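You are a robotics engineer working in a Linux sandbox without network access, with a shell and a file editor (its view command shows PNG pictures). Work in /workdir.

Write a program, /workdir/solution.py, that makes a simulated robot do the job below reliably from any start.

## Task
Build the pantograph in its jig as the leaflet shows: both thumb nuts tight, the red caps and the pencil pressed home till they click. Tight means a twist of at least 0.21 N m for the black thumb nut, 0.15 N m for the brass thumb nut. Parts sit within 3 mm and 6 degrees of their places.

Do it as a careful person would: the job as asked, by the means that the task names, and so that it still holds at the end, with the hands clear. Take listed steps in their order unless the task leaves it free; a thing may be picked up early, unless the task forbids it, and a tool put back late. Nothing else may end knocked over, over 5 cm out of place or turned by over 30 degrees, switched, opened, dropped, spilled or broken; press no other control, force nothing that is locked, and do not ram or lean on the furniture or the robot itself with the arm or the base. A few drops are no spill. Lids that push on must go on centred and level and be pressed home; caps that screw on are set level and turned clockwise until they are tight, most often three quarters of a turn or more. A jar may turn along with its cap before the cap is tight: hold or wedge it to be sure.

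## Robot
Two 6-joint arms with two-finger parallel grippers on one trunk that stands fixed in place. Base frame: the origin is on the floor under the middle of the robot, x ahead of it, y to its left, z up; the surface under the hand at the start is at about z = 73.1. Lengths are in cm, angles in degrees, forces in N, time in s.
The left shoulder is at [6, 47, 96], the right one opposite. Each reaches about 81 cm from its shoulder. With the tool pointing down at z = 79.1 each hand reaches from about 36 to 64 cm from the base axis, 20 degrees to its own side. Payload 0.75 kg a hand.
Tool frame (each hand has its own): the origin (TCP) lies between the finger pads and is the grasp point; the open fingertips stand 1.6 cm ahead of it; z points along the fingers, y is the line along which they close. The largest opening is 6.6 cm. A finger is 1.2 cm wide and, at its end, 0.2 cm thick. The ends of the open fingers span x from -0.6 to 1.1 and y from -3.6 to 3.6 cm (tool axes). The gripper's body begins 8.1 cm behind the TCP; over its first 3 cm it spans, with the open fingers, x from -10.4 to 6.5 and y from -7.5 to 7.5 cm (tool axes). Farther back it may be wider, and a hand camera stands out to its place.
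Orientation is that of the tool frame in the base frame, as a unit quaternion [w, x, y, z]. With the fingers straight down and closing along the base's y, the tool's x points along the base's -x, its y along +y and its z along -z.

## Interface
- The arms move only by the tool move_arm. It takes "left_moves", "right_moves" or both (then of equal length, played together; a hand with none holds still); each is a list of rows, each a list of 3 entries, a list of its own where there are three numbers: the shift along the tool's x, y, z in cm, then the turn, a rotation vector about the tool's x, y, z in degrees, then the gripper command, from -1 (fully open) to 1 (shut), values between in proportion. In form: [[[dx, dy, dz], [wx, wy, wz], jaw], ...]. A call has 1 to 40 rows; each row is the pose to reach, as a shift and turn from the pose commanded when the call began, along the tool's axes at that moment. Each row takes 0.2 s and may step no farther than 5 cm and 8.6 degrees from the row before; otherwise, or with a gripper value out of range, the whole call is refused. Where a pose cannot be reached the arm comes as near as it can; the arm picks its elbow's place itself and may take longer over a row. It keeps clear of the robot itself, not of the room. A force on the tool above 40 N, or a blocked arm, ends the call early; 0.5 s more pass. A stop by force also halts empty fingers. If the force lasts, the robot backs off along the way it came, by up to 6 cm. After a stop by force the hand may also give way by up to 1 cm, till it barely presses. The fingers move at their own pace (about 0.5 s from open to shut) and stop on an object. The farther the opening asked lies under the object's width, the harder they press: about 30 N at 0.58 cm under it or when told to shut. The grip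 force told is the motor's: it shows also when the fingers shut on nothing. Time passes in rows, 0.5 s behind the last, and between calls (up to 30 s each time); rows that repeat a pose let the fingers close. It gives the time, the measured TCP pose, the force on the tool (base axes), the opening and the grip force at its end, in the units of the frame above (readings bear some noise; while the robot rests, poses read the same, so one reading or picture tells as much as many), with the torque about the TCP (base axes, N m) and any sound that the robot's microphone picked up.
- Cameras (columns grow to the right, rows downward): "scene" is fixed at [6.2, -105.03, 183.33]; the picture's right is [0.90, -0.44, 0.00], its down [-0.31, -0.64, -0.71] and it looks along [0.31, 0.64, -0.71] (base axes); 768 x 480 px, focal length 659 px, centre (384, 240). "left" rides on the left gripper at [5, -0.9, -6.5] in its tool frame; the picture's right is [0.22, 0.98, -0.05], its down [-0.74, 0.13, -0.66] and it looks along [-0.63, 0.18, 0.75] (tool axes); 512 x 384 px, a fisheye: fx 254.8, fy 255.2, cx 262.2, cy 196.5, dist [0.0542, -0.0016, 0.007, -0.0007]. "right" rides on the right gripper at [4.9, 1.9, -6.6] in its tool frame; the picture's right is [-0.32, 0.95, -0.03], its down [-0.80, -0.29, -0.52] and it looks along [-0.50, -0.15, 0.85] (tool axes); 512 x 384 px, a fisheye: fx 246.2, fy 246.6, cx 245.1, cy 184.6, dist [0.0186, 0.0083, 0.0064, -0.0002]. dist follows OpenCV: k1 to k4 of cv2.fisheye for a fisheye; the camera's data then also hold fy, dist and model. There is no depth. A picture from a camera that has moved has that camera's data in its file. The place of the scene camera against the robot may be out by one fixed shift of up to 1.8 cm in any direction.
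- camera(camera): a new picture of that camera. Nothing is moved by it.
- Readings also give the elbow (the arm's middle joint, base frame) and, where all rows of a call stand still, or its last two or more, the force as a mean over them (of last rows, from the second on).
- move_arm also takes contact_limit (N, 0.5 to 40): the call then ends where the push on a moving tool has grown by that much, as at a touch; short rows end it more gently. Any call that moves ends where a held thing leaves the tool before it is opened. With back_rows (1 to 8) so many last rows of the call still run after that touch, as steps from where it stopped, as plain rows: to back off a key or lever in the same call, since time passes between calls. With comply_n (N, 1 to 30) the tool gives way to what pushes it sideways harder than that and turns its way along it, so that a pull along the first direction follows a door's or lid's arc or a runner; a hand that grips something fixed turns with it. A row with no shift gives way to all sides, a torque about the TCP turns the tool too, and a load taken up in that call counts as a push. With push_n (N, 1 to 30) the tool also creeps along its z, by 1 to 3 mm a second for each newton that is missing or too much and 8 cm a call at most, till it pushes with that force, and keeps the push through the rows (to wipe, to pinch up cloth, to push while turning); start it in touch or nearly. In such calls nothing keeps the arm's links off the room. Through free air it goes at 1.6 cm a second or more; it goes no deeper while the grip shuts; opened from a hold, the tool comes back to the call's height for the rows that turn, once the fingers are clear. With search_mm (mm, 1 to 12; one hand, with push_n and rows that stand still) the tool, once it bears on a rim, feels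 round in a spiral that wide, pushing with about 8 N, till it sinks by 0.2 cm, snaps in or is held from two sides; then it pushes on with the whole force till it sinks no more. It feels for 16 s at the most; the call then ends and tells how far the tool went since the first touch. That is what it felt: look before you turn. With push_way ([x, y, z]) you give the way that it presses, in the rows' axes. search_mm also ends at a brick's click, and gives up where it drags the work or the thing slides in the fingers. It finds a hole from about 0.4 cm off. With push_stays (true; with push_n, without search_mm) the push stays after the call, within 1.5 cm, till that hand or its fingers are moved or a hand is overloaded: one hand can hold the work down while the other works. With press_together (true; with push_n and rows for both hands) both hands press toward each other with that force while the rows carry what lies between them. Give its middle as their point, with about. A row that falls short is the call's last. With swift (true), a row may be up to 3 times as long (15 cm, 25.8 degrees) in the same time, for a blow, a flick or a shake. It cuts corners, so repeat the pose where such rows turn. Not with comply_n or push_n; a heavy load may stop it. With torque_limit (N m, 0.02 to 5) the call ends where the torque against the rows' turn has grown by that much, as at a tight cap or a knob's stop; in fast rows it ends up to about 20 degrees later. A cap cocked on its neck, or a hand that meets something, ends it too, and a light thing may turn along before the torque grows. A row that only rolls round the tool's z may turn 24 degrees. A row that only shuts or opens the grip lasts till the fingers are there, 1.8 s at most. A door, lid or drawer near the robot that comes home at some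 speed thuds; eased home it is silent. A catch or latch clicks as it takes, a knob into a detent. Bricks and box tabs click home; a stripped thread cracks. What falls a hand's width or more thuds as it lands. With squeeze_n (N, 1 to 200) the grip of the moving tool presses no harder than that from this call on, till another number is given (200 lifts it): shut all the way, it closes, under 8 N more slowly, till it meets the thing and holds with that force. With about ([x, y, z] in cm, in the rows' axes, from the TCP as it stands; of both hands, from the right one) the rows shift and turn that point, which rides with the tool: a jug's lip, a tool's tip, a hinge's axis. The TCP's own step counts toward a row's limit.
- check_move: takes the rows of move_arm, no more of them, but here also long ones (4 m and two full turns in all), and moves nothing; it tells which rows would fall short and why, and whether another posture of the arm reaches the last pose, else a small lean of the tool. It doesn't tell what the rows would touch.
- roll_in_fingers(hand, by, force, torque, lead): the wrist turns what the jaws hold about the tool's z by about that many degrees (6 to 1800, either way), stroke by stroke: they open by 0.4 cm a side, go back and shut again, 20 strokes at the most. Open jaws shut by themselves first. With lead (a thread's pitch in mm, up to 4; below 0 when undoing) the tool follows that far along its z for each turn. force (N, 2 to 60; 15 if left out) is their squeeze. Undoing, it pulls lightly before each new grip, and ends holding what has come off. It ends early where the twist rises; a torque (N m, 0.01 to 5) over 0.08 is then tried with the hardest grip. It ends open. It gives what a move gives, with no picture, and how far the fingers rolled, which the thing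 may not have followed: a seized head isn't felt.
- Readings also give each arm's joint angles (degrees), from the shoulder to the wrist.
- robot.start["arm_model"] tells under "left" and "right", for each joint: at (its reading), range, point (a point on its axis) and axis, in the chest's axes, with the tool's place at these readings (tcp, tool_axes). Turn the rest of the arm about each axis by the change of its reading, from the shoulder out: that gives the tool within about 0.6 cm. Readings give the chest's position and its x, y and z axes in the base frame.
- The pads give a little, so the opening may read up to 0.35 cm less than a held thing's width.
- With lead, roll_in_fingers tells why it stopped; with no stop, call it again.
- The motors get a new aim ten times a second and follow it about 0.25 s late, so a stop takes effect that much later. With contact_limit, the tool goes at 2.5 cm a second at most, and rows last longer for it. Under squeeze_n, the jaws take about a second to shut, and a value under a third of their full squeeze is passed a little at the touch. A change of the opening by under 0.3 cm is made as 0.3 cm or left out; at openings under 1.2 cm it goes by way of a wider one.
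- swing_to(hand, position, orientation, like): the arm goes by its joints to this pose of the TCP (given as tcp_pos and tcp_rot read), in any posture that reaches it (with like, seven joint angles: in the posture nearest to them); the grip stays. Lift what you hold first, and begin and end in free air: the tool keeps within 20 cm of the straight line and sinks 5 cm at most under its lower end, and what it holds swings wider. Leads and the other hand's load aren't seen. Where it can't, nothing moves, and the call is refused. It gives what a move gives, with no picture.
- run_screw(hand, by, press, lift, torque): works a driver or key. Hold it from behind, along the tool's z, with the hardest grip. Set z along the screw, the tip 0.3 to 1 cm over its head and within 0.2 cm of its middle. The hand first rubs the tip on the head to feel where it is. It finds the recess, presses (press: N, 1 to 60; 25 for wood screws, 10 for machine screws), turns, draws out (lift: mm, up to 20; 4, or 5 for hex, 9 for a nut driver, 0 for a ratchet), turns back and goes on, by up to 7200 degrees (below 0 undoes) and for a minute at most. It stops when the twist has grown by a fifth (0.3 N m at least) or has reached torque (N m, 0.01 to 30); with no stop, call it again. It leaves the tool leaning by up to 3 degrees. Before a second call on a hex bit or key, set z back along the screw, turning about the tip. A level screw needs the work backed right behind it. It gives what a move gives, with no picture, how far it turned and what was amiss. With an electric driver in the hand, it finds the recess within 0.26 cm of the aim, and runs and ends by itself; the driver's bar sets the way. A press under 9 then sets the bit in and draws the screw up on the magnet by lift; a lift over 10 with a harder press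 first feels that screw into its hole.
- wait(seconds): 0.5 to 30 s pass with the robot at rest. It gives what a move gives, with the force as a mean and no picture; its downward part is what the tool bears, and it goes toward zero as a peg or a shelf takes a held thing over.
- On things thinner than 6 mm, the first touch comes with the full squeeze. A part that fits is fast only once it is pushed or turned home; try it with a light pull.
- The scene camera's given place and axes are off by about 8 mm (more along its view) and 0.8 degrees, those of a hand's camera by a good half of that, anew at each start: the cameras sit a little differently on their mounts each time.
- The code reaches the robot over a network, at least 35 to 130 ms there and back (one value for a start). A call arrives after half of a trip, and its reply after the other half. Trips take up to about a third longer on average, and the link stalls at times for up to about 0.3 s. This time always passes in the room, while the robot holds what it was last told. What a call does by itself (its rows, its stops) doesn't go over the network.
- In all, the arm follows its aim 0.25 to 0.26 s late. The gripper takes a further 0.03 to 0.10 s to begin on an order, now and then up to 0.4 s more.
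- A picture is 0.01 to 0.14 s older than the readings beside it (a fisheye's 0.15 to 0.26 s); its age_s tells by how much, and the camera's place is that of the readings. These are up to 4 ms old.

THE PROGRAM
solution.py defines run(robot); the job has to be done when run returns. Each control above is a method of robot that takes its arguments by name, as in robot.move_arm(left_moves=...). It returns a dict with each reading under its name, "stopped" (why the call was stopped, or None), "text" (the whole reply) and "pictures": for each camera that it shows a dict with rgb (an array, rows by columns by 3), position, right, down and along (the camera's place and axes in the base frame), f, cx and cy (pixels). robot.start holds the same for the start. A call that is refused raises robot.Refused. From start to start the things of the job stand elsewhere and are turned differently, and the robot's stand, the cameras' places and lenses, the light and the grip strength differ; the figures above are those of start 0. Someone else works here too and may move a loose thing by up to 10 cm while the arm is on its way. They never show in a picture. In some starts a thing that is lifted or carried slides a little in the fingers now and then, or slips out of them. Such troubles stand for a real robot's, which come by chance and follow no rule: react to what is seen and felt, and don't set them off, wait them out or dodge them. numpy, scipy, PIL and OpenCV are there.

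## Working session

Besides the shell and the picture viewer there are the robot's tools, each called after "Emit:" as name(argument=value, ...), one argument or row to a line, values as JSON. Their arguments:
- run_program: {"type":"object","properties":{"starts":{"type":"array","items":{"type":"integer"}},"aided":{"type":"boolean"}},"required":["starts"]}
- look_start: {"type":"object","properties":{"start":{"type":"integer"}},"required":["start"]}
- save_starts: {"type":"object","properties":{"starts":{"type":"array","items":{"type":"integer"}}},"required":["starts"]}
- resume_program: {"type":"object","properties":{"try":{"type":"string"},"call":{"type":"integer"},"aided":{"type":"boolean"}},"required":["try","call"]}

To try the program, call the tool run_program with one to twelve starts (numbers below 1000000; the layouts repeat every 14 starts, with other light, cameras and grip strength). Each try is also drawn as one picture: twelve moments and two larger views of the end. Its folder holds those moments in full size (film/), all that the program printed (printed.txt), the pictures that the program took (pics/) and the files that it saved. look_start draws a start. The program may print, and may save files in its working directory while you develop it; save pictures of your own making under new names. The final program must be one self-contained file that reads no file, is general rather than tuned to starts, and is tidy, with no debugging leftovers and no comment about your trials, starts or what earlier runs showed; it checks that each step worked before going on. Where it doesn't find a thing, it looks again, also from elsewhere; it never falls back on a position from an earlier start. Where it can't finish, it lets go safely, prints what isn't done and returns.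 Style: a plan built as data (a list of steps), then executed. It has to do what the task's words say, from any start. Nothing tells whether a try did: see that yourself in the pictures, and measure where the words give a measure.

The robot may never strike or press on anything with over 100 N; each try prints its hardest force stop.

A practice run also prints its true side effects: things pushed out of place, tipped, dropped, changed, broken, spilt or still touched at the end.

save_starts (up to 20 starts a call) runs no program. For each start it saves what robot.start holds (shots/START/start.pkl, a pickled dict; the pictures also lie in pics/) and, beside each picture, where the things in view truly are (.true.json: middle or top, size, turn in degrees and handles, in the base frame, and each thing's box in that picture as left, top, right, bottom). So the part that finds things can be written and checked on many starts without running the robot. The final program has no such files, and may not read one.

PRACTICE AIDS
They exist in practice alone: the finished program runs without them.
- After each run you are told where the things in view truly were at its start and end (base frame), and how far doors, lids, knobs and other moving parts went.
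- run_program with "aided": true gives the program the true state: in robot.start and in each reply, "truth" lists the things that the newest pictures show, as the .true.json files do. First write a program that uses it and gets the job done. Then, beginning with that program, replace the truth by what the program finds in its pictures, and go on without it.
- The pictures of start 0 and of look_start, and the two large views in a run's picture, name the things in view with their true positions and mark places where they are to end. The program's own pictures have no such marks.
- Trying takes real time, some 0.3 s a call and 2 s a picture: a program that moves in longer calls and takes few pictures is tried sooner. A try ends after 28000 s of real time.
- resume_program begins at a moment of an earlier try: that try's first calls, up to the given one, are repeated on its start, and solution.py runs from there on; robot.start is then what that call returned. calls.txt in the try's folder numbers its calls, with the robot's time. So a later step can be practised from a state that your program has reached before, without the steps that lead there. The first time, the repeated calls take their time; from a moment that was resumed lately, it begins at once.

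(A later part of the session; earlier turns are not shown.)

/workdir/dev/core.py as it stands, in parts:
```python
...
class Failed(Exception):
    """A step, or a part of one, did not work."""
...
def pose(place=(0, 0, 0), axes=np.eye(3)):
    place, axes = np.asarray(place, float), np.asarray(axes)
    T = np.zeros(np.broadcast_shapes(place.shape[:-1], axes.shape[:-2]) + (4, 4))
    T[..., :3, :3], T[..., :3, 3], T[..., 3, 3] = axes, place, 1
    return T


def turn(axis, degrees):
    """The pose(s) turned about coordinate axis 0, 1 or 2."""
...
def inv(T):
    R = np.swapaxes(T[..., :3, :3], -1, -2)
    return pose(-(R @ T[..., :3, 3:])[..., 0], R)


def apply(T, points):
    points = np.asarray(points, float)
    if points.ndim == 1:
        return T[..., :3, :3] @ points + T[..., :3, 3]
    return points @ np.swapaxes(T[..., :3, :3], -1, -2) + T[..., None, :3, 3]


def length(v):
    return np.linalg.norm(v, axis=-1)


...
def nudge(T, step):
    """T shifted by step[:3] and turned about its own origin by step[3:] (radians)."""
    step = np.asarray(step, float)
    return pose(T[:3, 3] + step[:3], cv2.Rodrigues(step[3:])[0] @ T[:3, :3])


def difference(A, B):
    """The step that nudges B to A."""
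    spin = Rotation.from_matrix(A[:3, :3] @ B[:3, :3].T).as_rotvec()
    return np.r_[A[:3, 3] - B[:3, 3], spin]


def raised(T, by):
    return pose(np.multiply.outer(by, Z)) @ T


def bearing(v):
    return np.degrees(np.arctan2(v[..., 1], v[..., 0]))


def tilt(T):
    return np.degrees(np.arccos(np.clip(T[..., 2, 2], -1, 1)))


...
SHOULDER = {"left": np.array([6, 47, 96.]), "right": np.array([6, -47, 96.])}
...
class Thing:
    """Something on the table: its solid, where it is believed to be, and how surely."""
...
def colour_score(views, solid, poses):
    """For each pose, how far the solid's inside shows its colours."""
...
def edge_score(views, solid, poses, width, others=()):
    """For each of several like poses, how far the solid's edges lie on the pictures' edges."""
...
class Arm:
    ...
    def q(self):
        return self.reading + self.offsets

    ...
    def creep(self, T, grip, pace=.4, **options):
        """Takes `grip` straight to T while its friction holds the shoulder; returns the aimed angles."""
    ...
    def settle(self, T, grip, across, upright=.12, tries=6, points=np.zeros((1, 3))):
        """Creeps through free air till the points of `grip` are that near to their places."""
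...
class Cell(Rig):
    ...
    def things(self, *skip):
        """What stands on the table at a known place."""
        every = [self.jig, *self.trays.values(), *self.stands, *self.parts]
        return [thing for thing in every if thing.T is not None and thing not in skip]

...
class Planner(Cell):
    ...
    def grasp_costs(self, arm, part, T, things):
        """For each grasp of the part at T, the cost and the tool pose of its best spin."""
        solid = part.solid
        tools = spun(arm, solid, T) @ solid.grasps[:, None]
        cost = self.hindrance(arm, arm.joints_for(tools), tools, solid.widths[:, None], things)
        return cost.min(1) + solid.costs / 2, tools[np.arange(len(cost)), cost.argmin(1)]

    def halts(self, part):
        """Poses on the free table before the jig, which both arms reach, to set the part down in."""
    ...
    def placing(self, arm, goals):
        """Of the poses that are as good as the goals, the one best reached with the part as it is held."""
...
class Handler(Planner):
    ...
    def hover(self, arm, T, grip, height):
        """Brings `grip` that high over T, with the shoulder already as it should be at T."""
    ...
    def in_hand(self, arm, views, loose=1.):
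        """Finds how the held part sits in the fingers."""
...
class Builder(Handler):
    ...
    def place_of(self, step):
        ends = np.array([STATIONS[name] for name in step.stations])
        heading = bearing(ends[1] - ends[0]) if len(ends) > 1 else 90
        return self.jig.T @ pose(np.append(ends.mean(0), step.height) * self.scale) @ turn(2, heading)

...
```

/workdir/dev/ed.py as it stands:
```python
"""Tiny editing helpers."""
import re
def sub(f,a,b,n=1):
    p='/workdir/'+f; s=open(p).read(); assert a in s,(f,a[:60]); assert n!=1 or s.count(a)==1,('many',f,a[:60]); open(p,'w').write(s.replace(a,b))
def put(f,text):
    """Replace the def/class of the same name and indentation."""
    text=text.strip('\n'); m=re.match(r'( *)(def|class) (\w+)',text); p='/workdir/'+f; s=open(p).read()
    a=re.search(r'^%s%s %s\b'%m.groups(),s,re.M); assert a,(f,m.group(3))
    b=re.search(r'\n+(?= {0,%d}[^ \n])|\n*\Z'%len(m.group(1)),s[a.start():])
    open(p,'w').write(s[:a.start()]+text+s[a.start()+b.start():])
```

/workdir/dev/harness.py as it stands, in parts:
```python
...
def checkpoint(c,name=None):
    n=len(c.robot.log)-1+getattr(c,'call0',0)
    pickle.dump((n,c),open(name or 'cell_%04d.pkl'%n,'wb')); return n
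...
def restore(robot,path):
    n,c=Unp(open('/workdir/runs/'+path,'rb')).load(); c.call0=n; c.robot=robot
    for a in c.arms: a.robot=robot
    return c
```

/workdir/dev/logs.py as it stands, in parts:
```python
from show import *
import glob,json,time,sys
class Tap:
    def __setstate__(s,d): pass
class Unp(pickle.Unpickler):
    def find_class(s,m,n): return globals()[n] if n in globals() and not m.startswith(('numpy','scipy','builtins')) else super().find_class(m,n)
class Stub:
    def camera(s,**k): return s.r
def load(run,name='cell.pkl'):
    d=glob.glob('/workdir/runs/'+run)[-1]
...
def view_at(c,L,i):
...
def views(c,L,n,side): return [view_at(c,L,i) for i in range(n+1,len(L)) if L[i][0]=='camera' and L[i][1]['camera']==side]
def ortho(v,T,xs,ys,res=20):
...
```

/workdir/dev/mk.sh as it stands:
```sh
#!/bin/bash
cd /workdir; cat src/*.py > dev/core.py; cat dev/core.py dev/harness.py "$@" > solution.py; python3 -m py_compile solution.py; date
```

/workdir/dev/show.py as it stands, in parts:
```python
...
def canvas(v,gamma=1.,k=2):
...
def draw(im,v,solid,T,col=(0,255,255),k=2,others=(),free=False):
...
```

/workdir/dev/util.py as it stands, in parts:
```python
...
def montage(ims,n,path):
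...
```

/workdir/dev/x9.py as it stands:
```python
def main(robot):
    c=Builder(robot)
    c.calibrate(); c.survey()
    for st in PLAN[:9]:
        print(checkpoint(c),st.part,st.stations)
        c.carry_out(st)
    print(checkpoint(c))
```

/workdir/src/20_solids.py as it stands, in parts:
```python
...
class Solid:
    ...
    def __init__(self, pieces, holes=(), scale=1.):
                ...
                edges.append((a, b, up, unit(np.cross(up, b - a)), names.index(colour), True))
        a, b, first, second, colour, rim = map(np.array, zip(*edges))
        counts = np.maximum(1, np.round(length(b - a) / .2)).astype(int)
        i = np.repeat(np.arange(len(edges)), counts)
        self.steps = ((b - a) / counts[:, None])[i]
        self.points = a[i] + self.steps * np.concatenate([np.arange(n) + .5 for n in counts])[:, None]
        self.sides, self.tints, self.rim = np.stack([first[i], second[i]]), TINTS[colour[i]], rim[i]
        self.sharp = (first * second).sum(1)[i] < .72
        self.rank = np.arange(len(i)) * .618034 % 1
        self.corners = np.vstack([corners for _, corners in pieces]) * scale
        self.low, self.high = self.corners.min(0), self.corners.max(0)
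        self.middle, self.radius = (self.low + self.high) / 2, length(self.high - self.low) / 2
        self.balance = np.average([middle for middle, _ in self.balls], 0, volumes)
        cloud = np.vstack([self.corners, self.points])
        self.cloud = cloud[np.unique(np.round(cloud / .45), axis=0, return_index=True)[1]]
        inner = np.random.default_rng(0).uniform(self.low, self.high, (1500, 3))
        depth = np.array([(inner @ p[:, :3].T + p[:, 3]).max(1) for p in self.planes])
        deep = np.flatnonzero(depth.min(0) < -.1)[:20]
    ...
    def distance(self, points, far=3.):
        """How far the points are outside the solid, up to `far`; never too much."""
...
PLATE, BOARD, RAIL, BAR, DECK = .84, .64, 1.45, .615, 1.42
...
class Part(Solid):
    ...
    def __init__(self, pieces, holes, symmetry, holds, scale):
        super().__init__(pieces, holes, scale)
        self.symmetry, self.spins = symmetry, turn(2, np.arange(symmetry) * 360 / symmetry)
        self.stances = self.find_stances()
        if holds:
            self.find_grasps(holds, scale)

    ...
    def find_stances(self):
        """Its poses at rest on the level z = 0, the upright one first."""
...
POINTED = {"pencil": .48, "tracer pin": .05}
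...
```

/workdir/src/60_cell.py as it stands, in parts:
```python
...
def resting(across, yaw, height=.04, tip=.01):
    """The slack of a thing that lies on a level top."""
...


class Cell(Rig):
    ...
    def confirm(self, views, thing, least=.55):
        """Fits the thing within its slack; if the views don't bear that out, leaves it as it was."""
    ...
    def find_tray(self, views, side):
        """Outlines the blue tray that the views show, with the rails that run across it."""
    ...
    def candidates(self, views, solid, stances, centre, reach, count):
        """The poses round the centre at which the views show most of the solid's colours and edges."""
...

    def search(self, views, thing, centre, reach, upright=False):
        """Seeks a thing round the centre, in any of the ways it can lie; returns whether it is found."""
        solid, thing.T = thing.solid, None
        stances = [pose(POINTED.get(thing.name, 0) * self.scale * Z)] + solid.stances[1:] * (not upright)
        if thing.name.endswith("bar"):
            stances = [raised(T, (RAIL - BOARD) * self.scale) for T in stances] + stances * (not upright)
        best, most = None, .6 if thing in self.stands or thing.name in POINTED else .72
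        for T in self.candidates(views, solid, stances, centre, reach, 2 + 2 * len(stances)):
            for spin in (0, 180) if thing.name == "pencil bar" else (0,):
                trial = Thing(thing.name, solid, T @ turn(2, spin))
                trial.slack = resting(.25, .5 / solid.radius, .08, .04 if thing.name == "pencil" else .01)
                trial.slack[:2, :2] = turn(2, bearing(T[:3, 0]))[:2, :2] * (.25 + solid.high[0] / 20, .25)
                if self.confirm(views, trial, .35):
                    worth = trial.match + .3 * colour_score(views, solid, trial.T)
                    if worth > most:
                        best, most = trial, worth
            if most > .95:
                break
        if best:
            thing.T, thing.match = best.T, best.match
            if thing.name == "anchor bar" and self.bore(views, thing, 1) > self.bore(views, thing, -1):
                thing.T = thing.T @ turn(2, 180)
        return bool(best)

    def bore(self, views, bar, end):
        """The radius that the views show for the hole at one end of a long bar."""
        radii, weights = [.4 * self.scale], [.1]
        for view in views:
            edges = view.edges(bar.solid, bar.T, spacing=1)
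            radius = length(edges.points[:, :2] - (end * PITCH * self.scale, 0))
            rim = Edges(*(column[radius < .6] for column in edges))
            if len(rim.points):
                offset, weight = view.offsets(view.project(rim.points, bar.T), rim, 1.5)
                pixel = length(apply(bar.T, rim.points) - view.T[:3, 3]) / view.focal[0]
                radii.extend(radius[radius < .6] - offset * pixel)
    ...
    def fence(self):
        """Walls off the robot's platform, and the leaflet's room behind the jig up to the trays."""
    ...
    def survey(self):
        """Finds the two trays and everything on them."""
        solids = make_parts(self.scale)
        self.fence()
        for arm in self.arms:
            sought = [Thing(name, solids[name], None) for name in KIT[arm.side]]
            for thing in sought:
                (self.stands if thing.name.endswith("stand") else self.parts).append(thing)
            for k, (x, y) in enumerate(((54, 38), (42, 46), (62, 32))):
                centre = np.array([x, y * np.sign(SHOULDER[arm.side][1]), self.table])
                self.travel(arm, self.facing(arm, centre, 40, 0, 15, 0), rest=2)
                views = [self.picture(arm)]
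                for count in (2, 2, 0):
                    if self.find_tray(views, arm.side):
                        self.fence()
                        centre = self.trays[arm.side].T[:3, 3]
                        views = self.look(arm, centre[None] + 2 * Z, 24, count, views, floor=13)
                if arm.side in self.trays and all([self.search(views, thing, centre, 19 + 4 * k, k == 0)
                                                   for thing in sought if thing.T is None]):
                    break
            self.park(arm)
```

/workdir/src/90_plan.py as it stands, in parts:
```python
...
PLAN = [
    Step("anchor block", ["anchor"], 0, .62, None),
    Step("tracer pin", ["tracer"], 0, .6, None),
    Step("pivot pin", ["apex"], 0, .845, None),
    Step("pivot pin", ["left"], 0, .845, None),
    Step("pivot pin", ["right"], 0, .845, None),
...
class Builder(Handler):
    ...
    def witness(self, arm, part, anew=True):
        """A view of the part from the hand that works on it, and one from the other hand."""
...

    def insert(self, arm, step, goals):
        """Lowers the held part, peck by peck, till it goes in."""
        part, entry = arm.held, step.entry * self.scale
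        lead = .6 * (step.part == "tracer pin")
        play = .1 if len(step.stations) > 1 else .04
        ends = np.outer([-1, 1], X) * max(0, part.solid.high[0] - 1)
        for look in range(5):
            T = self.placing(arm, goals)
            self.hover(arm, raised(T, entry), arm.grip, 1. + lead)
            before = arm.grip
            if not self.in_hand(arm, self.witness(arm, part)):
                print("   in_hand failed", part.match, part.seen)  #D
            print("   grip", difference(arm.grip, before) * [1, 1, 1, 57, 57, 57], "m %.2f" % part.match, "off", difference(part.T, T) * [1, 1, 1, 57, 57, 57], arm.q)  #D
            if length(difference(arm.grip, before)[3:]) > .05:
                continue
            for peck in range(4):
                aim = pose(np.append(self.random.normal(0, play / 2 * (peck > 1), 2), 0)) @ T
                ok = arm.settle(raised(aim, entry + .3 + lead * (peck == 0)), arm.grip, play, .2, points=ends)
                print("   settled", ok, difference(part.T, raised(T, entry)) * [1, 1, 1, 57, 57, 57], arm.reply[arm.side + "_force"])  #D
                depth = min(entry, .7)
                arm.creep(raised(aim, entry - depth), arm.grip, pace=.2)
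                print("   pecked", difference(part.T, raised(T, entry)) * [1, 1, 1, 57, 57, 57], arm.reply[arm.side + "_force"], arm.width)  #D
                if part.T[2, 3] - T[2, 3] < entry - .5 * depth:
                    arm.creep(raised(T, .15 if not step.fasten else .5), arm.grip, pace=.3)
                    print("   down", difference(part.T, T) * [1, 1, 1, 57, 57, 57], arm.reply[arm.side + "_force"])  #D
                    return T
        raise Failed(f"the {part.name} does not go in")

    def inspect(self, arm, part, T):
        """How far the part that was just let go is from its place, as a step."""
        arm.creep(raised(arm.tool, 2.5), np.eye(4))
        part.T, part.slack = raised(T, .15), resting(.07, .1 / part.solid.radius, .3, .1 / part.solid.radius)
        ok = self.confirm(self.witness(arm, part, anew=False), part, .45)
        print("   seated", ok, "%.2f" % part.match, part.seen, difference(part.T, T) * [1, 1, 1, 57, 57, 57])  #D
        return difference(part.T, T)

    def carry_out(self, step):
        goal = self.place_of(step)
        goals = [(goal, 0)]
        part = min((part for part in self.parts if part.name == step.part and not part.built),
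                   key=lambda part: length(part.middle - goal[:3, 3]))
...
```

Emit:
resume_program(
  try="019_start7",
  call=118,
  aided=true,
)

```text
start 7: the program ran to its end; ended at 531 s after 137 calls; force stops 0; side effects: pg pin1 is still touched; picture: runs/020_start7/film.png
truly, at the start (base frame, cm): anchor block middle [65.0, -32.8, 75.0], turned -22.0 degrees; tracer pin middle [62.5, -47.2, 75.2], turned -77.0 degrees; pivot pin middle [47.6, -38.6, 75.3], turned 178.0 degrees; pivot pin middle [51.6, -46.3, 75.3], turned 76.0 degrees; pivot pin middle [53.3, -50.6, 75.3], turned -142.0 degrees; anchor bar middle [40.1, 34.7, 74.4], turned 177.0 degrees; pencil bar middle [40.2, 30.9, 75.2], turned 177.0 degrees; short bar middle [32.4, 25.5, 74.4], turned 0.0 degrees; short bar middle [32.9, 20.6, 74.4], turned -8.0 degrees; black thumb nut middle [68.0, -41.7, 74.2], turned 131.0 degrees; brass thumb nut middle [60.2, -40.9, 74.2], turned -113.0 degrees; pivot cap middle [53.1, -37.3, 74.2], turned 94.0 degrees; pivot cap middle [53.2, -41.9, 74.2], turned 13.0 degrees; pivot cap middle [56.1, -48.9, 74.2], turned 153.0 degrees; green pencil middle [69.1, -45.7, 78.3], turned -167.0 degrees; parts board middle [40.4, 27.7, 73.5], turned -94.0 degrees
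truly, at the end (base frame, cm): anchor block middle [43.2, 9.7, 75.3], turned 93.0 degrees; tracer pin middle [44.2, -8.2, 75.6], turned 3.0 degrees; pivot pin middle [47.6, -38.6, 75.3], turned 178.0 degrees; pivot pin middle [64.9, -7.7, 76.5], turned 4.0 degrees; pivot pin middle [53.3, -50.6, 75.3], turned -142.0 degrees; anchor bar middle [40.1, 34.7, 74.4], turned 177.0 degrees; pencil bar middle [40.2, 30.9, 75.2], turned 177.0 degrees; black thumb nut middle [68.0, -41.7, 74.2], turned 131.0 degrees; brass thumb nut middle [60.1, -40.9, 74.2], turned -113.0 degrees; pivot cap middle [53.1, -37.3, 74.2], turned 94.0 degrees; pivot cap middle [53.1, -41.9, 74.2], turned 13.0 degrees; pivot cap middle [56.1, -48.9, 74.2], turned 153.0 degrees; green pencil middle [69.0, -45.7, 78.3], turned -167.0 degrees; leaflet middle [78.4, 7.5, 85.4], turned -85.0 degrees; parts board middle [59.1, -41.6, 75.4], turned -77.0 degrees; parts board middle [40.4, 27.7, 73.5], turned -94.0 degrees
pivot -0.4 sweep [-0.05 -0.08] [-0.08 -0.04 -0.51] t4.6 F[14.  1. -2.]
pivot -2.7 sweep [-0.01  0.03] [-0.11  0.04 -0.58] t2.8 F[ 5.  0. -1.]
pivot -4.0    [40] move_arm: stopped in row 3 (right hand): it sank and bears again, or is held from two sides; the commanded pose is now the measured one ['the right tool went since the first touch: [-0.54, -0.07, -0.85]', 'stopped in row 3 (right hand): it sank and bears again, or is held from two sides; the commanded pose is now the measured one']
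search [0.07 0.01] [ 0.16  0.05 -0.73] t-5.5 F[2. 0. 4.]
pivot 2.4 sweep [-0.03 -0.05] [ 0.21 -0.08  0.01] t1.8 F[10.  0.  3.]
pivot 3.1 sweep [0.04 0.1 ] [-0.02  0.02 -0.52] t4.5 F[10. -1. -0.]
pivot -1.7    [71] move_arm: stopped in row 3 (right hand): it sank and bears again, or is held from two sides; the commanded pose is now the measured one ['the right tool went since the first touch: [-0.45, -0.17, -0.84]', 'stopped in row 3 (right hand): it sank and bears again, or is held from two sides; the commanded pose is now the measured one']
search [ 0.02 -0.07] [ 0.01  0.01 -0.77] t-2.9 F[ 2. -1.  4.]
pivot -0.9 sweep [-0.06  0.1 ] [0.21 0.08 0.16] t3.0 F[10.  0. -1.]
pivot -0.4 sweep [ 0.01 -0.1 ] [-0.02 -0.05 -0.37] t2.3 F[11.  0. -0.]
pivot -0.4    [104] move_arm: None ['the right tool went since the first touch: [0.11, -0.26, -0.05]']
search [-0.01 -0.07] [ 0.68 -0.32  0.04] t-3.5 F[5. 2. 7.]
pivot 2.5 sweep [-0.04 -0.03] [-0.02  0.04 -0.41] t4.2 F[13. -1. -2.]
pivot -0.9 sweep [-0.04  0.03] [-0.01 -0.   -0.42] t2.5 F[13. -0. -1.]
pivot -0.4    [135] move_arm: None ['the right tool went since the first touch: [0.08, -0.89, 0.0]']
search [-0.   -0.04] [ 0.06 -0.83  0.1 ] t-2.7 F[12. -3.  8.]
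cpu 3 calls 137
```

```bash
cd /workdir && cat runs/020_start7/trace.txt; cat dev/lag.py dev/kp.py
```

```text
0 settled [-0.15 -0.01  0.44] t6.8 F[14.  0. -1.]
  landed [-0.29 -0.08  0.02] t6.6 F[17.  0.  0.]
  swept [-0.2  -0.05 -0.  ] t6.1 F[11.  0.  0.]
  swept [-0.12 -0.01 -0.41] t5.0 F[18.  0. -2.]
  swept [-0.08 -0.04 -0.51] t4.6 F[14.  1. -2.]
1 settled [-0.15  0.01  0.42] t4.9 F[16.  0. -2.]
  landed [-0.3   0.01  0.03] t4.9 F[19.  0.  1.]
  swept [-0.14 -0.01 -0.05] t3.8 F[19. -1. -0.]
  swept [-0.13 -0.   -0.34] t3.3 F[15. -0. -3.]
  swept [-0.11  0.04 -0.58] t2.8 F[ 5.  0. -1.]
2 settled [0.05 0.1  0.26] t-2.7 F[-9.  0. -2.]
3 settled [-0.16 -0.04  0.46] t4.0 F[14.  0. -2.]
  landed [-0.28 -0.15  0.1 ] t4.0 F[14. -1. -1.]
  swept [-0.05 -0.15  0.15] t3.1 F[13. -1.  0.]
  swept [ 0.04 -0.08  0.01] t2.5 F[13. -1.  2.]
  swept [ 0.21 -0.08  0.01] t1.8 F[10.  0.  3.]
4 settled [-0.06  0.12  0.5 ] t6.4 F[ 9. -0. -1.]
  landed [-0.19  0.1   0.07] t6.3 F[12. -1. -0.]
  swept [-0.07  0.07 -0.06] t5.6 F[13. -1. -1.]
  swept [-0.04  0.05 -0.24] t5.1 F[13. -1. -1.]
  swept [-0.02  0.02 -0.52] t4.5 F[10. -1. -0.]
5 settled [ 0.05 -0.1   0.37] t-0.2 F[11. -2. -1.]
6 settled [-0.17  0.09  0.21] t4.9 F[-9.  1. -1.]
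  landed [-0.3   0.04  0.05] t5.0 F[13.  0. -1.]
  swept [-0.16  0.04  0.14] t4.6 F[14. -0. -2.]
  swept [0.07 0.06 0.26] t3.7 F[6. 0. 0.]
  swept [0.21 0.08 0.16] t3.0 F[10.  0. -1.]
7 settled [-0.12 -0.12  0.21] t4.0 F[-5.  0. -2.]
  landed [-0.24 -0.09  0.06] t4.1 F[16.  0. -0.]
  swept [-0.15 -0.05 -0.02] t3.5 F[9. 0. 1.]
  swept [-0.11 -0.01 -0.27] t2.9 F[ 7.  1. -0.]
  swept [-0.02 -0.05 -0.37] t2.3 F[11.  0. -0.]
8 settled [-0.02 -0.11  0.14] t0.2 F[-11.  -1.  -1.]
9 settled [-0.11 -0.07  0.35] t5.8 F[14. -1. -1.]
  landed [-0.21 -0.04 -0.02] t5.7 F[10.  1. -1.]
  swept [-0.15 -0.   -0.27] t5.0 F[22. -0. -3.]
  swept [-0.15 -0.   -0.44] t4.7 F[17.  1. -1.]
  swept [-0.02  0.04 -0.41] t4.2 F[13. -1. -2.]
10 settled [-0.17 -0.01  0.28] t4.5 F[ 7. -0. -2.]
  landed [-0.28 -0.01  0.08] t4.7 F[-13.   0.   0.]
  swept [-0.11  0.01  0.22] t4.1 F[ 5. -0. -0.]
  swept [-0.12 -0.01 -0.21] t3.4 F[13. -1. -2.]
  swept [-0.01 -0.   -0.42] t2.5 F[13. -0. -1.]
11 settled [ 0.   -0.02  0.36] t0.4 F[14. -1. -2.]
from logs import *
def track(L,side):
    aim=None; out=[]; q0=read_joints(side,L[0][2])
    for i,(n,k,r) in enumerate(L):
        if n=='swing_to' and k['hand']==side: aim=pose(k['position'],Rotation.from_quat(np.roll(k['orientation'],-1)).as_matrix()); q0=read_joints(side,r)
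        elif n=='move_arm' and side+'_moves' in k:
            m=k[side+'_moves'][-1]; aim=aim@pose(m[0],Rotation.from_rotvec(m[1],degrees=True).as_matrix())
            q=read_joints(side,r); qa=inverse(side,aim)
            tau=np.degrees(jacobian(side,q)).T@np.r_[np.array(r[side+'_force'])/100,r[side+'_ft_torque']]
            out.append((i,len(k[side+'_moves']),q,q-q0,qa,tau)); q0=q
    return out
if __name__=='__main__':
    L=pickle.load(open(glob.glob('../runs/'+sys.argv[1]+'/log.pkl')[0],'rb'))
    for i,n,q,dq,qa,tau in track(L,'right'):
        if int(sys.argv[2])<=i<=int(sys.argv[3]): print(i,n,'dq',' '.join('%5.2f'%x for x in dq[[0,1,2,4]]),'| lag',' '.join('%5.2f'%x for x in (q-qa)[[0,1,2,4,3]]),'| tau',' '.join('%5.2f'%x for x in tau[[0,1,2,4]]))
from show import *
L=pickle.load(open('../runs/016_start25/log.pkl','rb'))
print([ (j['range']) for j in L[0][2]['arm_model']['right']['joints']] if 'joints' in L[0][2]['arm_model']['right'] else L[0][2]['arm_model']['right'].keys())
for side in SHOULDER:
    aim=None; D=[];Tq=[]
    for n,k,r in L:
        if n=='swing_to' and k['hand']==side: aim=forward(side,PARKED); qa=PARKED
        elif n=='move_arm' and side+'_moves' in k:
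            m=k[side+'_moves'][-1]; aim=aim@pose(m[0],Rotation.from_rotvec(m[1],degrees=True).as_matrix())
            q=read_joints(side,r); qa=solve(side,q,aim)
            tau=np.degrees(jacobian(side,q)).T@np.r_[np.array(r[side+'_force'])/100,r[side+'_ft_torque']]
            if abs(q[4])>20: D.append(q-qa);Tq.append(tau)
    D=np.array(D);Tq=np.array(Tq)
    for j in range(6): print(side,j,np.polyfit(Tq[:,j],D[:,j],1),'kp',round(1/np.polyfit(Tq[:,j],D[:,j],1)[0],3),round(np.corrcoef(D[:,j],Tq[:,j])[0,1],2),'range',D[:,j].min().round(2),D[:,j].max().round(2),Tq[:,j].min().round(2),Tq[:,j].max().round(2))
print(L[10][2]['text'],L[11][2]['text'])
```

```bash
cd /workdir/dev && python3 kp.py | head -14 | cut -c1-200; python3 - <<'EOF'
from ed import *
put('src/90_plan.py','''
    def insert(self, arm, step, goals):
        """Lowers the held part till it goes in."""
        part, entry = arm.held, step.entry * self.scale
        lead = .6 * (step.part == "tracer pin")
        cant = {"anchor block": 2.5, "tracer pin": 5, "pivot pin": 9}.get(step.part, 0)
        ends = np.outer([-1, 1], X) * max(0, part.solid.high[0] - 1) * (cant == 0)
        for look in range(5):
            T = self.placing(arm, goals)
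            axes = turn(2, bearing(T[:3, 3] - SHOULDER[arm.side]))[:3, :3]
            aside = self.random.normal(0, .05) * (look > 0)

            def at(out, up, cant=cant):
                return nudge(T, np.r_[axes @ (out, aside, entry + up), axes[:, 1] * np.radians(cant)])

            def st(word):  #D
                d = difference(part.T, raised(T, entry))  #D
                print("   " + word, d[:3] @ axes, np.degrees(d[3:] @ axes).round(1), (arm.reply[arm.side + "_force"] @ axes).round())  #D

            self.hover(arm, at(0, 0), arm.grip, 1. + lead)
            before = arm.grip
            if not self.in_hand(arm, self.witness(arm, part, anew=look % 2 == 0)):
                print("   in_hand failed", part.match, part.seen)  #D
            print("   grip", difference(arm.grip, before) * [1, 1, 1, 57, 57, 57], "m %.2f" % part.match, arm.q.round())  #D
            if length(difference(arm.grip, before)[3:]) > .07:
                continue
            if cant:
                arm.settle(at(-.1, .4 + lead), arm.grip, .1, .2)
                st("settled")  #D
                arm.creep(at(-.4, -.3), arm.grip, pace=.2)
                st("landed")  #D
                arm.creep(at(0, -.6), arm.grip, pace=.04)
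                st("swept")  #D
            else:
                arm.settle(at(0, .3), arm.grip, .08, .2, points=ends)
                st("settled")  #D
                arm.creep(at(0, -.2), arm.grip, pace=.1)
                st("landed")  #D
                arm.creep(at(0, -.7), arm.grip, pace=.1)
                st("pecked")  #D
            if part.T[2, 3] - T[2, 3] < entry - .25:
                if not step.fasten:
                    arm.creep(raised(T, .15), arm.grip, pace=.2)
                st("down")  #D
                return T
        raise Failed(f"the {part.name} does not go in")
''')
EOF
cat > x11.py <<'EOF'
def main(robot):
    c=restore(robot,'019_start7/cell_0118.pkl')
    for st in PLAN[2:9]:
        print(checkpoint(c),st.part,st.stations)
        c.carry_out(st)
    print(checkpoint(c))
EOF
./mk.sh dev/x11.py
```

```text
dict_keys(['at', 'range', 'point', 'axis', 'slides', 'tcp', 'tool_axes'])
left 0 [ 0.05 -0.02] kp 20.588 0.1 range -0.92 0.26 -1.13 1.18
left 1 [0.39 1.02] kp 2.59 0.4 range -0.15 2.99 -1.97 1.73
left 2 [-0.01  0.26] kp -76.361 -0.06 range -1.84 1.04 -3.58 3.71
left 3 [-0.13  0.04] kp -7.83 -0.1 range -0.23 0.28 -0.17 0.27
left 4 [0.08 0.08] kp 11.951 0.41 range -0.5 1.19 -2.85 3.05
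left 5 [ 3.34 -0.04] kp 0.3 0.3 range -1.3 0.45 -0.06 0.06
right 0 [-0.02 -0.02] kp -57.565 -0.04 range -0.76 0.39 -0.48 1.72
right 1 [0.06 0.87] kp 17.537 0.07 range -0.53 2.85 -2.07 2.19
right 2 [0.1  0.32] kp 10.093 0.52 range -0.45 1.49 -3.44 4.31
right 3 [-0.09  0.01] kp -11.179 -0.06 range -0.53 0.53 -0.27 0.23
right 4 [0.   0.04] kp 1829.865 0.0 range -0.49 0.5 -2.73 3.37
right 5 [ 3.37 -0.02] kp 0.297 0.3 range -0.91 0.64 -0.06 0.05
taken clock: 28.1
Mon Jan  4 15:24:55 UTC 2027
```

Emit:
resume_program(
  try="019_start7",
  call=118,
  aided=true,
)

```text
start 7: the program ran to its end; ended at 379 s after 45 calls; force stops 0; side effects: the hand isn't clear of pg pin1; picture: runs/021_start7/film.png
truly, at the start (base frame, cm): anchor block middle [65.0, -32.8, 75.0], turned -22.0 degrees; tracer pin middle [62.5, -47.2, 75.2], turned -77.0 degrees; pivot pin middle [47.6, -38.6, 75.3], turned 178.0 degrees; pivot pin middle [51.6, -46.3, 75.3], turned 76.0 degrees; pivot pin middle [53.3, -50.6, 75.3], turned -142.0 degrees; anchor bar middle [40.1, 34.7, 74.4], turned 177.0 degrees; pencil bar middle [40.2, 30.9, 75.2], turned 177.0 degrees; short bar middle [32.4, 25.5, 74.4], turned 0.0 degrees; short bar middle [32.9, 20.6, 74.4], turned -8.0 degrees; black thumb nut middle [68.0, -41.7, 74.2], turned 131.0 degrees; brass thumb nut middle [60.2, -40.9, 74.2], turned -113.0 degrees; pivot cap middle [53.1, -37.3, 74.2], turned 94.0 degrees; pivot cap middle [53.2, -41.9, 74.2], turned 13.0 degrees; pivot cap middle [56.1, -48.9, 74.2], turned 153.0 degrees; green pencil middle [69.1, -45.7, 78.3], turned -167.0 degrees; parts board middle [40.4, 27.7, 73.5], turned -94.0 degrees
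truly, at the end (base frame, cm): tracer pin middle [44.2, -8.2, 75.6], turned 3.0 degrees; pivot pin middle [47.6, -38.6, 75.3], turned 178.0 degrees; pivot pin middle [65.5, -7.0, 75.6], turned 3.0 degrees; pivot pin middle [53.3, -50.6, 75.3], turned -142.0 degrees; anchor bar middle [40.1, 34.7, 74.4], turned 177.0 degrees; pencil bar middle [40.2, 30.9, 75.2], turned 177.0 degrees; short bar middle [32.4, 25.5, 74.4], turned 0.0 degrees; black thumb nut middle [68.0, -41.7, 74.2], turned 131.0 degrees; brass thumb nut middle [60.1, -40.9, 74.2], turned -113.0 degrees; pivot cap middle [53.1, -37.3, 74.2], turned 94.0 degrees; pivot cap middle [53.1, -41.9, 74.2], turned 13.0 degrees; pivot cap middle [56.1, -48.9, 74.2], turned 153.0 degrees; green pencil middle [69.0, -45.7, 78.3], turned -167.0 degrees; leaflet middle [78.4, 7.5, 85.4], turned -85.0 degrees; parts board middle [59.1, -41.6, 75.4], turned -77.0 degrees; parts board middle [40.4, 27.7, 73.5], turned -94.0 degrees
118 pivot pin ['apex']
   picked right w 0.48/0.60 m 0.79 lean 50 [-0.26  0.58  2.06] [-0.24  0.64  2.01]
   grip [-0.    0.02 -0.01  0.67  0.55 -0.59] m 0.67 [35. 70. 34. -2. 36.  1.]
   settled [-0.11 -0.07  0.33] [-0.   8.2 -0.1] [-10.  -0.  -2.]
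   landed [-0.29 -0.14  0.04] [-0.2  8.3 -0.1] [18. -0.  1.]
   swept [ 0.03 -0.03 -0.2 ] [-0.2  6.6  0.1] [ 2. -1.  0.]
   grip [-0.   -0.02 -0.03 -0.    0.69 -0.1 ] m 0.66 [34. 70. 33. -0. 36.  0.]
   settled [-0.19  0.13  0.19] [ 0.2  9.  -0. ] [ 2.  0. -2.]
   landed [-0.22  0.02  0.01] [0.1 8.6 0. ] [19. -0. -2.]
   swept [ 0.03  0.02 -0.24] [ 0.1  7.2 -0. ] [-4. -0.  0.]
   grip [ 0.03  0.01 -0.   -0.32  0.43  0.36] m 0.69 [34. 69. 35. -1. 35.  0.]
   settled [-0.14  0.07  0.32] [ 0.2  8.5 -0.2] [-11.   0.   1.]
   landed [-0.2  -0.01  0.01] [-0.2  8.2  0.3] [-4. -0.  1.]
   swept [-0.1  -0.04 -0.62] [-0.   6.5 -0.1] [-1. -1. -0.]
   down [-0.04 -0.06 -0.7 ] [-0.2  5.9  0.2] [14.  0.  2.]
   seated True 0.74 98 [ 0.03 -0.02  0.11  0.27 -0.97  0.35]
163 pivot pin ['left']
Traceback (most recent call last):
  File "solution.py", line 1583, in run
    try: main(tap)
         ~~~~^^^^^
  File "solution.py", line 1601, in main
    c.carry_out(st)
    ~~~~~~~~~~~^^^^
  File "solution.py", line 1538, in carry_out
    hop = self.next_hop(part, goals)
  File "solution.py", line 1343, in next_hop
    raise Failed(f"no grasp takes the {part.name} to its place")
<run_path>.Failed: no grasp takes the pivot pin to its place
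cpu 2 calls 45
```

```bash
cd /workdir/dev && cat > t5.py <<'EOF'
from logs import *
n,c,L=load('021_start7','cell_0163.pkl')
G=c.place_of(PLAN[3])
for p in c.parts:
    if p.name=='pivot pin':
        print(p.T[:3,3],p.built,tilt(p.T),[np.isfinite(c.grasp_costs(a,p,T,c.things(p))[0]).sum() for a in c.arms for T in (p.T,G)])
        a=c.arms[1]
        print((180-tilt(p.solid.grasps)).round()[np.isfinite(c.grasp_costs(a,p,p.T,c.things(p))[0])],(180-tilt(p.solid.grasps)).round()[np.isfinite(c.grasp_costs(a,p,G,c.things(p))[0])])
print([ (p.name,p.T[:3,3]) for p in c.parts])
print(len(c.halts(p)))
EOF
python3 t5.py
```

```text
[66.01 -6.2  73.83] True 1.0173506066467277 [np.int64(0), np.int64(57), np.int64(23), np.int64(36)]
[45. 45. 50. 55. 60. 45. 40. 45. 50. 55. 60. 45. 40. 45. 50. 55. 60. 45. 40. 45. 50. 55. 60.] [45. 30. 30. 35. 40. 45. 50. 55. 60. 45. 30. 30. 35. 40. 45. 50. 55. 60. 45. 30. 30. 35. 40. 45. 50. 55. 60. 45. 30. 30. 35. 40. 45. 50. 55. 60.]
[ 54.29 -49.91  73.51] False 0.2109950217515864 [np.int64(0), np.int64(57), np.int64(0), np.int64(36)]
[] [45. 30. 30. 35. 40. 45. 50. 55. 60. 45. 30. 30. 35. 40. 45. 50. 55. 60. 45. 30. 30. 35. 40. 45. 50. 55. 60. 45. 30. 30. 35. 40. 45. 50. 55. 60.]
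[ 54.26 -49.88  73.5 ] False 0.03728453374873557 [np.int64(0), np.int64(57), np.int64(0), np.int64(36)]
[] [45. 30. 30. 35. 40. 45. 50. 55. 60. 45. 30. 30. 35. 40. 45. 50. 55. 60. 45. 30. 30. 35. 40. 45. 50. 55. 60. 45. 30. 30. 35. 40. 45. 50. 55. 60.]
[('pencil bar', array([40.3 , 31.52, 74.1 ])), ('anchor bar', array([35.6 , 35.54, 73.95])), ('short bar', array([32.57, 25.98, 74.07])), ('short bar', array([33.09, 21.08, 74.1 ])), ('red cap', array([ 54.05, -41.2 ,  73.43])), ('red cap', array([ 57.1 , -48.22,  73.44])), ('red cap', array([ 53.92, -36.66,  73.38])), ('pencil', array([ 69.9 , -44.95,  73.94])), ('brass thumb nut', array([ 61.06, -40.15,  73.41])), ('tracer pin', array([44.74, -7.6 , 73.76])), ('black thumb nut', array([ 68.88, -40.91,  73.4 ])), ('anchor block', array([43.47, 10.29, 73.74])), ('pivot pin', array([66.01, -6.2 , 73.83])), ('pivot pin', array([ 54.29, -49.91,  73.51])), ('pivot pin', array([ 54.26, -49.88,  73.5 ]))]
1
```

```bash
cd /workdir/dev && cat t2.py; cat > t5.py <<'EOF'
from logs import *
n,c,L=load('019_start7','cell_0073.pkl')
V=views(c,L[:n+1],0,'left')[-5:]
ims=[]
for v in V:
    im=canvas(v,k=1)
    for p in c.parts[:4]: draw(im,v,p.solid,p.T,k=1)
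    im[~v.free]//=2
    ims.append(im)
cv2.imwrite('../tmp/a.png',montage(ims,3))
EOF
python3 t5.py
```

```text
from logs import *
NAMES={'red cap':'pivot cap','pencil':'green pencil'}
def truths(L):
    T={}
    for e in L:
        if isinstance(e[2],dict):
            for t in e[2].get('truth') or []: T[t['name'],tuple(t['centre'])]=t
    return list(T.values())
if __name__=='__main__':
  for run in sys.argv[1:]:
    n0,_,_=load('018_start'+run,'cal.pkl'); n,c,L=load('018_start'+run); TR=truths(L); c.parts=[]; c.stands=[]; c.solids=make_parts(c.scale); out=[]; t=time.time(); P=[];Q=[]
    for a in c.arms:
        V=views(c,L[:n+1],n0,a.side); tr=c.find_tray(V,a.side); out.append('[%d: %.1f %.1f %d]'%(len(V),*tr.solid.high[:2]*2,len(tr.solid.planes)))
        for name in KIT[a.side]:
            p=Thing(name,c.solids[name],None); (c.stands if 'stand' in name else c.parts).append(p)
            if not c.search(V,p,tr.T[:3,3],19,True): out.append(name+' MISSING'); continue
            if 'stand' in name: out.append('s%.2f'%p.match); continue
            if name=='anchor bar': out.append('(%.2f %.2f)'%(c.bore(V,p,-1),c.bore(V,p,1)))
            tt=min([t for t in TR if t['name']==NAMES.get(name,name)],key=lambda t:length(p.middle-t['centre'])); P.append(p.middle);Q.append(tt['centre'])
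            dy=wrap(bearing(p.T[:3,0])-tt['yaw'],360/p.solid.symmetry)
            out.append('%.2f'%p.match+(' %s OFF'%name if length(p.middle-tt['centre'])>1.5 else '')+(' %s YAW %d'%(name,dy) if abs(dy)>2 and p.solid.symmetry<9 else ''))
    P=np.array(P);Q=np.array(Q); R=Rotation.align_vectors(Q-Q.mean(0),P-P.mean(0))[0]; e=R.apply(P-P.mean(0))+Q.mean(0)-Q
    print(run,' '.join(out),'err',np.abs(e).max(0),'t',round(time.time()-t))
    #lf=[t for t in TR if t['name']=='leaflet'][0]; print('    leaflet',R.inv().apply(lf['centre']-Q.mean(0))+P.mean(0)-c.walls[1].T[:3,3],lf['size'],lf['yaw'],lf['tilt'])Traceback (most recent call last):
  File "/workdir/dev/t5.py", line 10, in <module>
    cv2.imwrite('../tmp/a.png',montage(ims,3))
                               ~~~~~~~^^^^^^^
TypeError: montage() missing 1 required positional argument: 'path'
```

View /workdir/tmp/a.png

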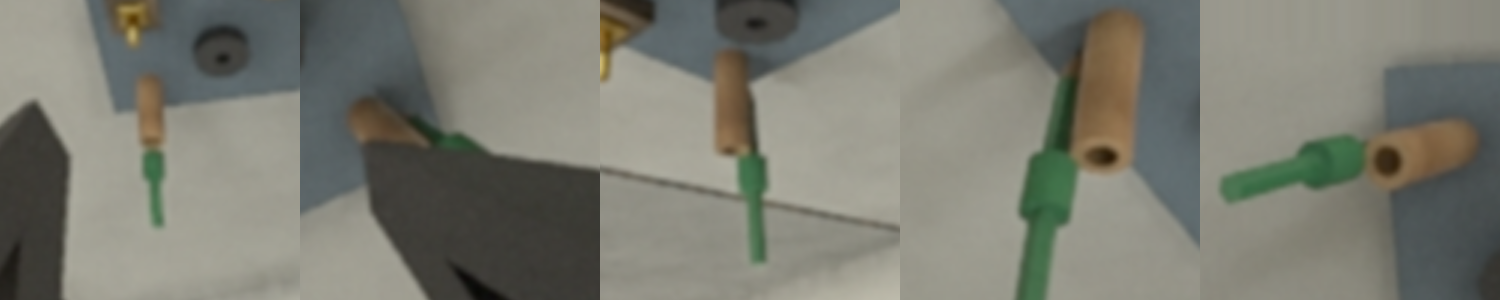

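```bash
cd /workdir/dev && grep -n "def montage" -A8 util.py; sed -i "s#cv2.imwrite('../tmp/a.png',montage(ims,3))#montage(ims,3,'../tmp/a.png')#" t5.py; python3 t5.py
```

```text
16:def montage(ims,n,path):
17-    ims=list(ims)
18-    h=max(i.shape[0] for i in ims); w=max(i.shape[1] for i in ims)
19-    ims=[cv2.copyMakeBorder(i,0,h-i.shape[0],0,w-i.shape[1],cv2.BORDER_CONSTANT) for i in ims]
20-    while len(ims)%n: ims.append(ims[0]*0)
21-    cv2.imwrite(path,np.vstack([np.hstack(ims[i:i+n]) for i in range(0,len(ims),n)]))
```

View /workdir/tmp/a.png

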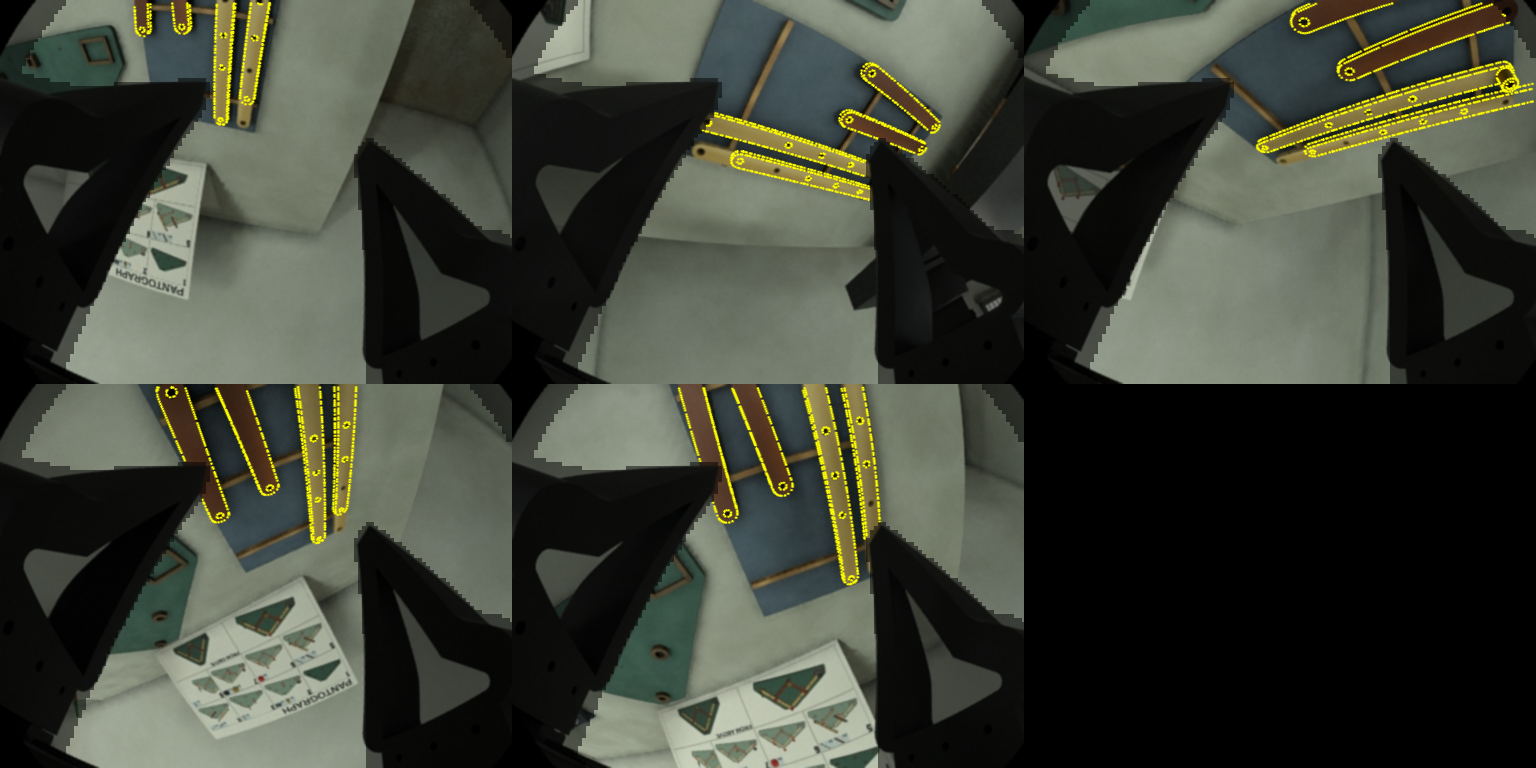

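```bash
cd /workdir/dev && python3 - <<'EOF'
from ed import *
sub('src/20_solids.py','''        self.rank = np.arange(len(i)) * .618034 % 1
''','''        self.rank, self.lengthy = np.arange(len(i)) * .618034 % 1, counts[i] > 50
''')
sub('src/20_solids.py','''        self.stances = self.find_stances()
''','''        self.stances = self.find_stances()
        self.rank[self.lengthy] *= 3     # a bar's ends and holes tell more than its long sides
''')
put('src/60_cell.py','''
    def search(self, views, thing, centre, reach, upright=False):
        """Seeks a thing round the centre, in any of the ways it can lie; returns whether it is found."""
        solid, thing.T = thing.solid, None
        stances = [pose(POINTED.get(thing.name, 0) * self.scale * Z)] + solid.stances[1:] * (not upright)
        if thing.name.endswith("bar"):
            stances = [raised(T, (RAIL - BOARD) * self.scale) for T in stances] + stances * (not upright)
        best, most = None, .6 if thing in self.stands or thing.name in POINTED else .72
        for T in self.candidates(views, solid, stances, centre, reach, 3 + 2 * len(stances)):
            for spin in (0, 180) if thing.name == "pencil bar" else (0,):
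                trial = Thing(thing.name, solid, T @ turn(2, spin))
                trial.slack = resting(.25, .5 / solid.radius, .08, .04 if thing.name == "pencil" else .01)
                if thing.name.endswith("bar") and self.confirm(views, trial, .25):
                    slid = trial.T @ pose(np.outer(np.r_[0:8:.1, -8:0:.1], X))
                    trial.T = slid[np.argmax(edge_score(views, solid, slid, 0) + colour_score(views, solid, slid))]
                    trial.slack /= 2
                if self.confirm(views, trial, .35) and not self.clashes(trial):
                    worth = trial.match + .3 * colour_score(views, solid, trial.T)
                    if worth > most:
                        best, most = trial, worth
            if most > .95:
                break
        if best:
            thing.T, thing.match = best.T, best.match
            if thing.name == "anchor bar" and self.bore(views, thing, 1) > self.bore(views, thing, -1):
                thing.T = thing.T @ turn(2, 180)
        return bool(best)

    def clashes(self, thing):
        """Whether the thing would take up the room of a known part."""
        inside = apply(thing.T, thing.solid.inner)
        return any((part.solid.distance(apply(inv(part.T), inside)) < 0).mean() > .25
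                   for part in self.parts if part.T is not None)
''')
sub('src/60_cell.py','''                for count in (2, 2, 0):
                    if self.find_tray(views, arm.side):
                        self.fence()
                        centre = self.trays[arm.side].T[:3, 3]
                        views = self.look(arm, centre[None] + 2 * Z, 24, count, views, floor=13)
''','''                for corner in (0, 0), (.5, .4), (-.5, .4), (-.5, -.4), (.5, -.4), None:
                    tray = self.find_tray(views, arm.side)
                    if tray:
                        self.fence()
                        centre = tray.T[:3, 3]
                    if tray and corner:
                        spot = apply(tray.T, np.append(tray.solid.high[:2] * corner, 2))
                        views = self.look(arm, spot[None], 24, 1, views, floor=13)
''')
sub('src/90_plan.py','''                st("swept")  #D
''','''                st("swept")  #D
                arm.creep(at(0, -entry, cant / 2), arm.grip, pace=.1)
                st("sunk")  #D
''')
sub('src/90_plan.py','''                if not step.fasten:
''','''                if not step.fasten and not cant:
''')
EOF
./mk.sh dev/x9.py; python3 t2.py 2 3 7 12 | cut -c1-250
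```

```text
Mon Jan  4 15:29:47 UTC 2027
2 [5: 31.4 18.4 4] 0.82 (0.40 0.30) 0.85 0.76 0.79 [5: 21.4 16.5 1] 0.74 0.79 0.75 s0.62 0.70 0.79 s0.66 0.63 0.78 0.69 0.68 0.67 0.65 err [0.06 0.06 0.05] t 9
3 [5: 31.4 17.7 4] 0.80 (0.42 0.32) 0.84 0.77 0.77 [5: 21.4 18.0 1] 0.75 0.74 0.73 s0.64 0.62 0.82 s0.73 0.57 tracer pin YAW -2 0.83 0.70 0.74 0.69 0.61 err [0.04 0.1  0.05] t 9
7 [5: 31.8 15.2 4] 0.84 (0.43 0.33) 0.82 0.85 0.83 [5: 22.5 18.2 1] 0.79 0.79 0.72 s0.62 0.67 0.81 s0.67 0.55 0.78 0.71 0.64 0.65 0.62 err [0.08 0.08 0.08] t 10
12 [5: 31.9 17.0 4] 0.86 (0.47 0.34) 0.81 0.83 0.78 [5: 23.2 17.9 1] 0.77 0.72 0.78 s0.75 0.68 0.84 s0.72 0.58 0.81 0.74 0.69 0.67 0.67 err [0.05 0.07 0.09] t 10
```

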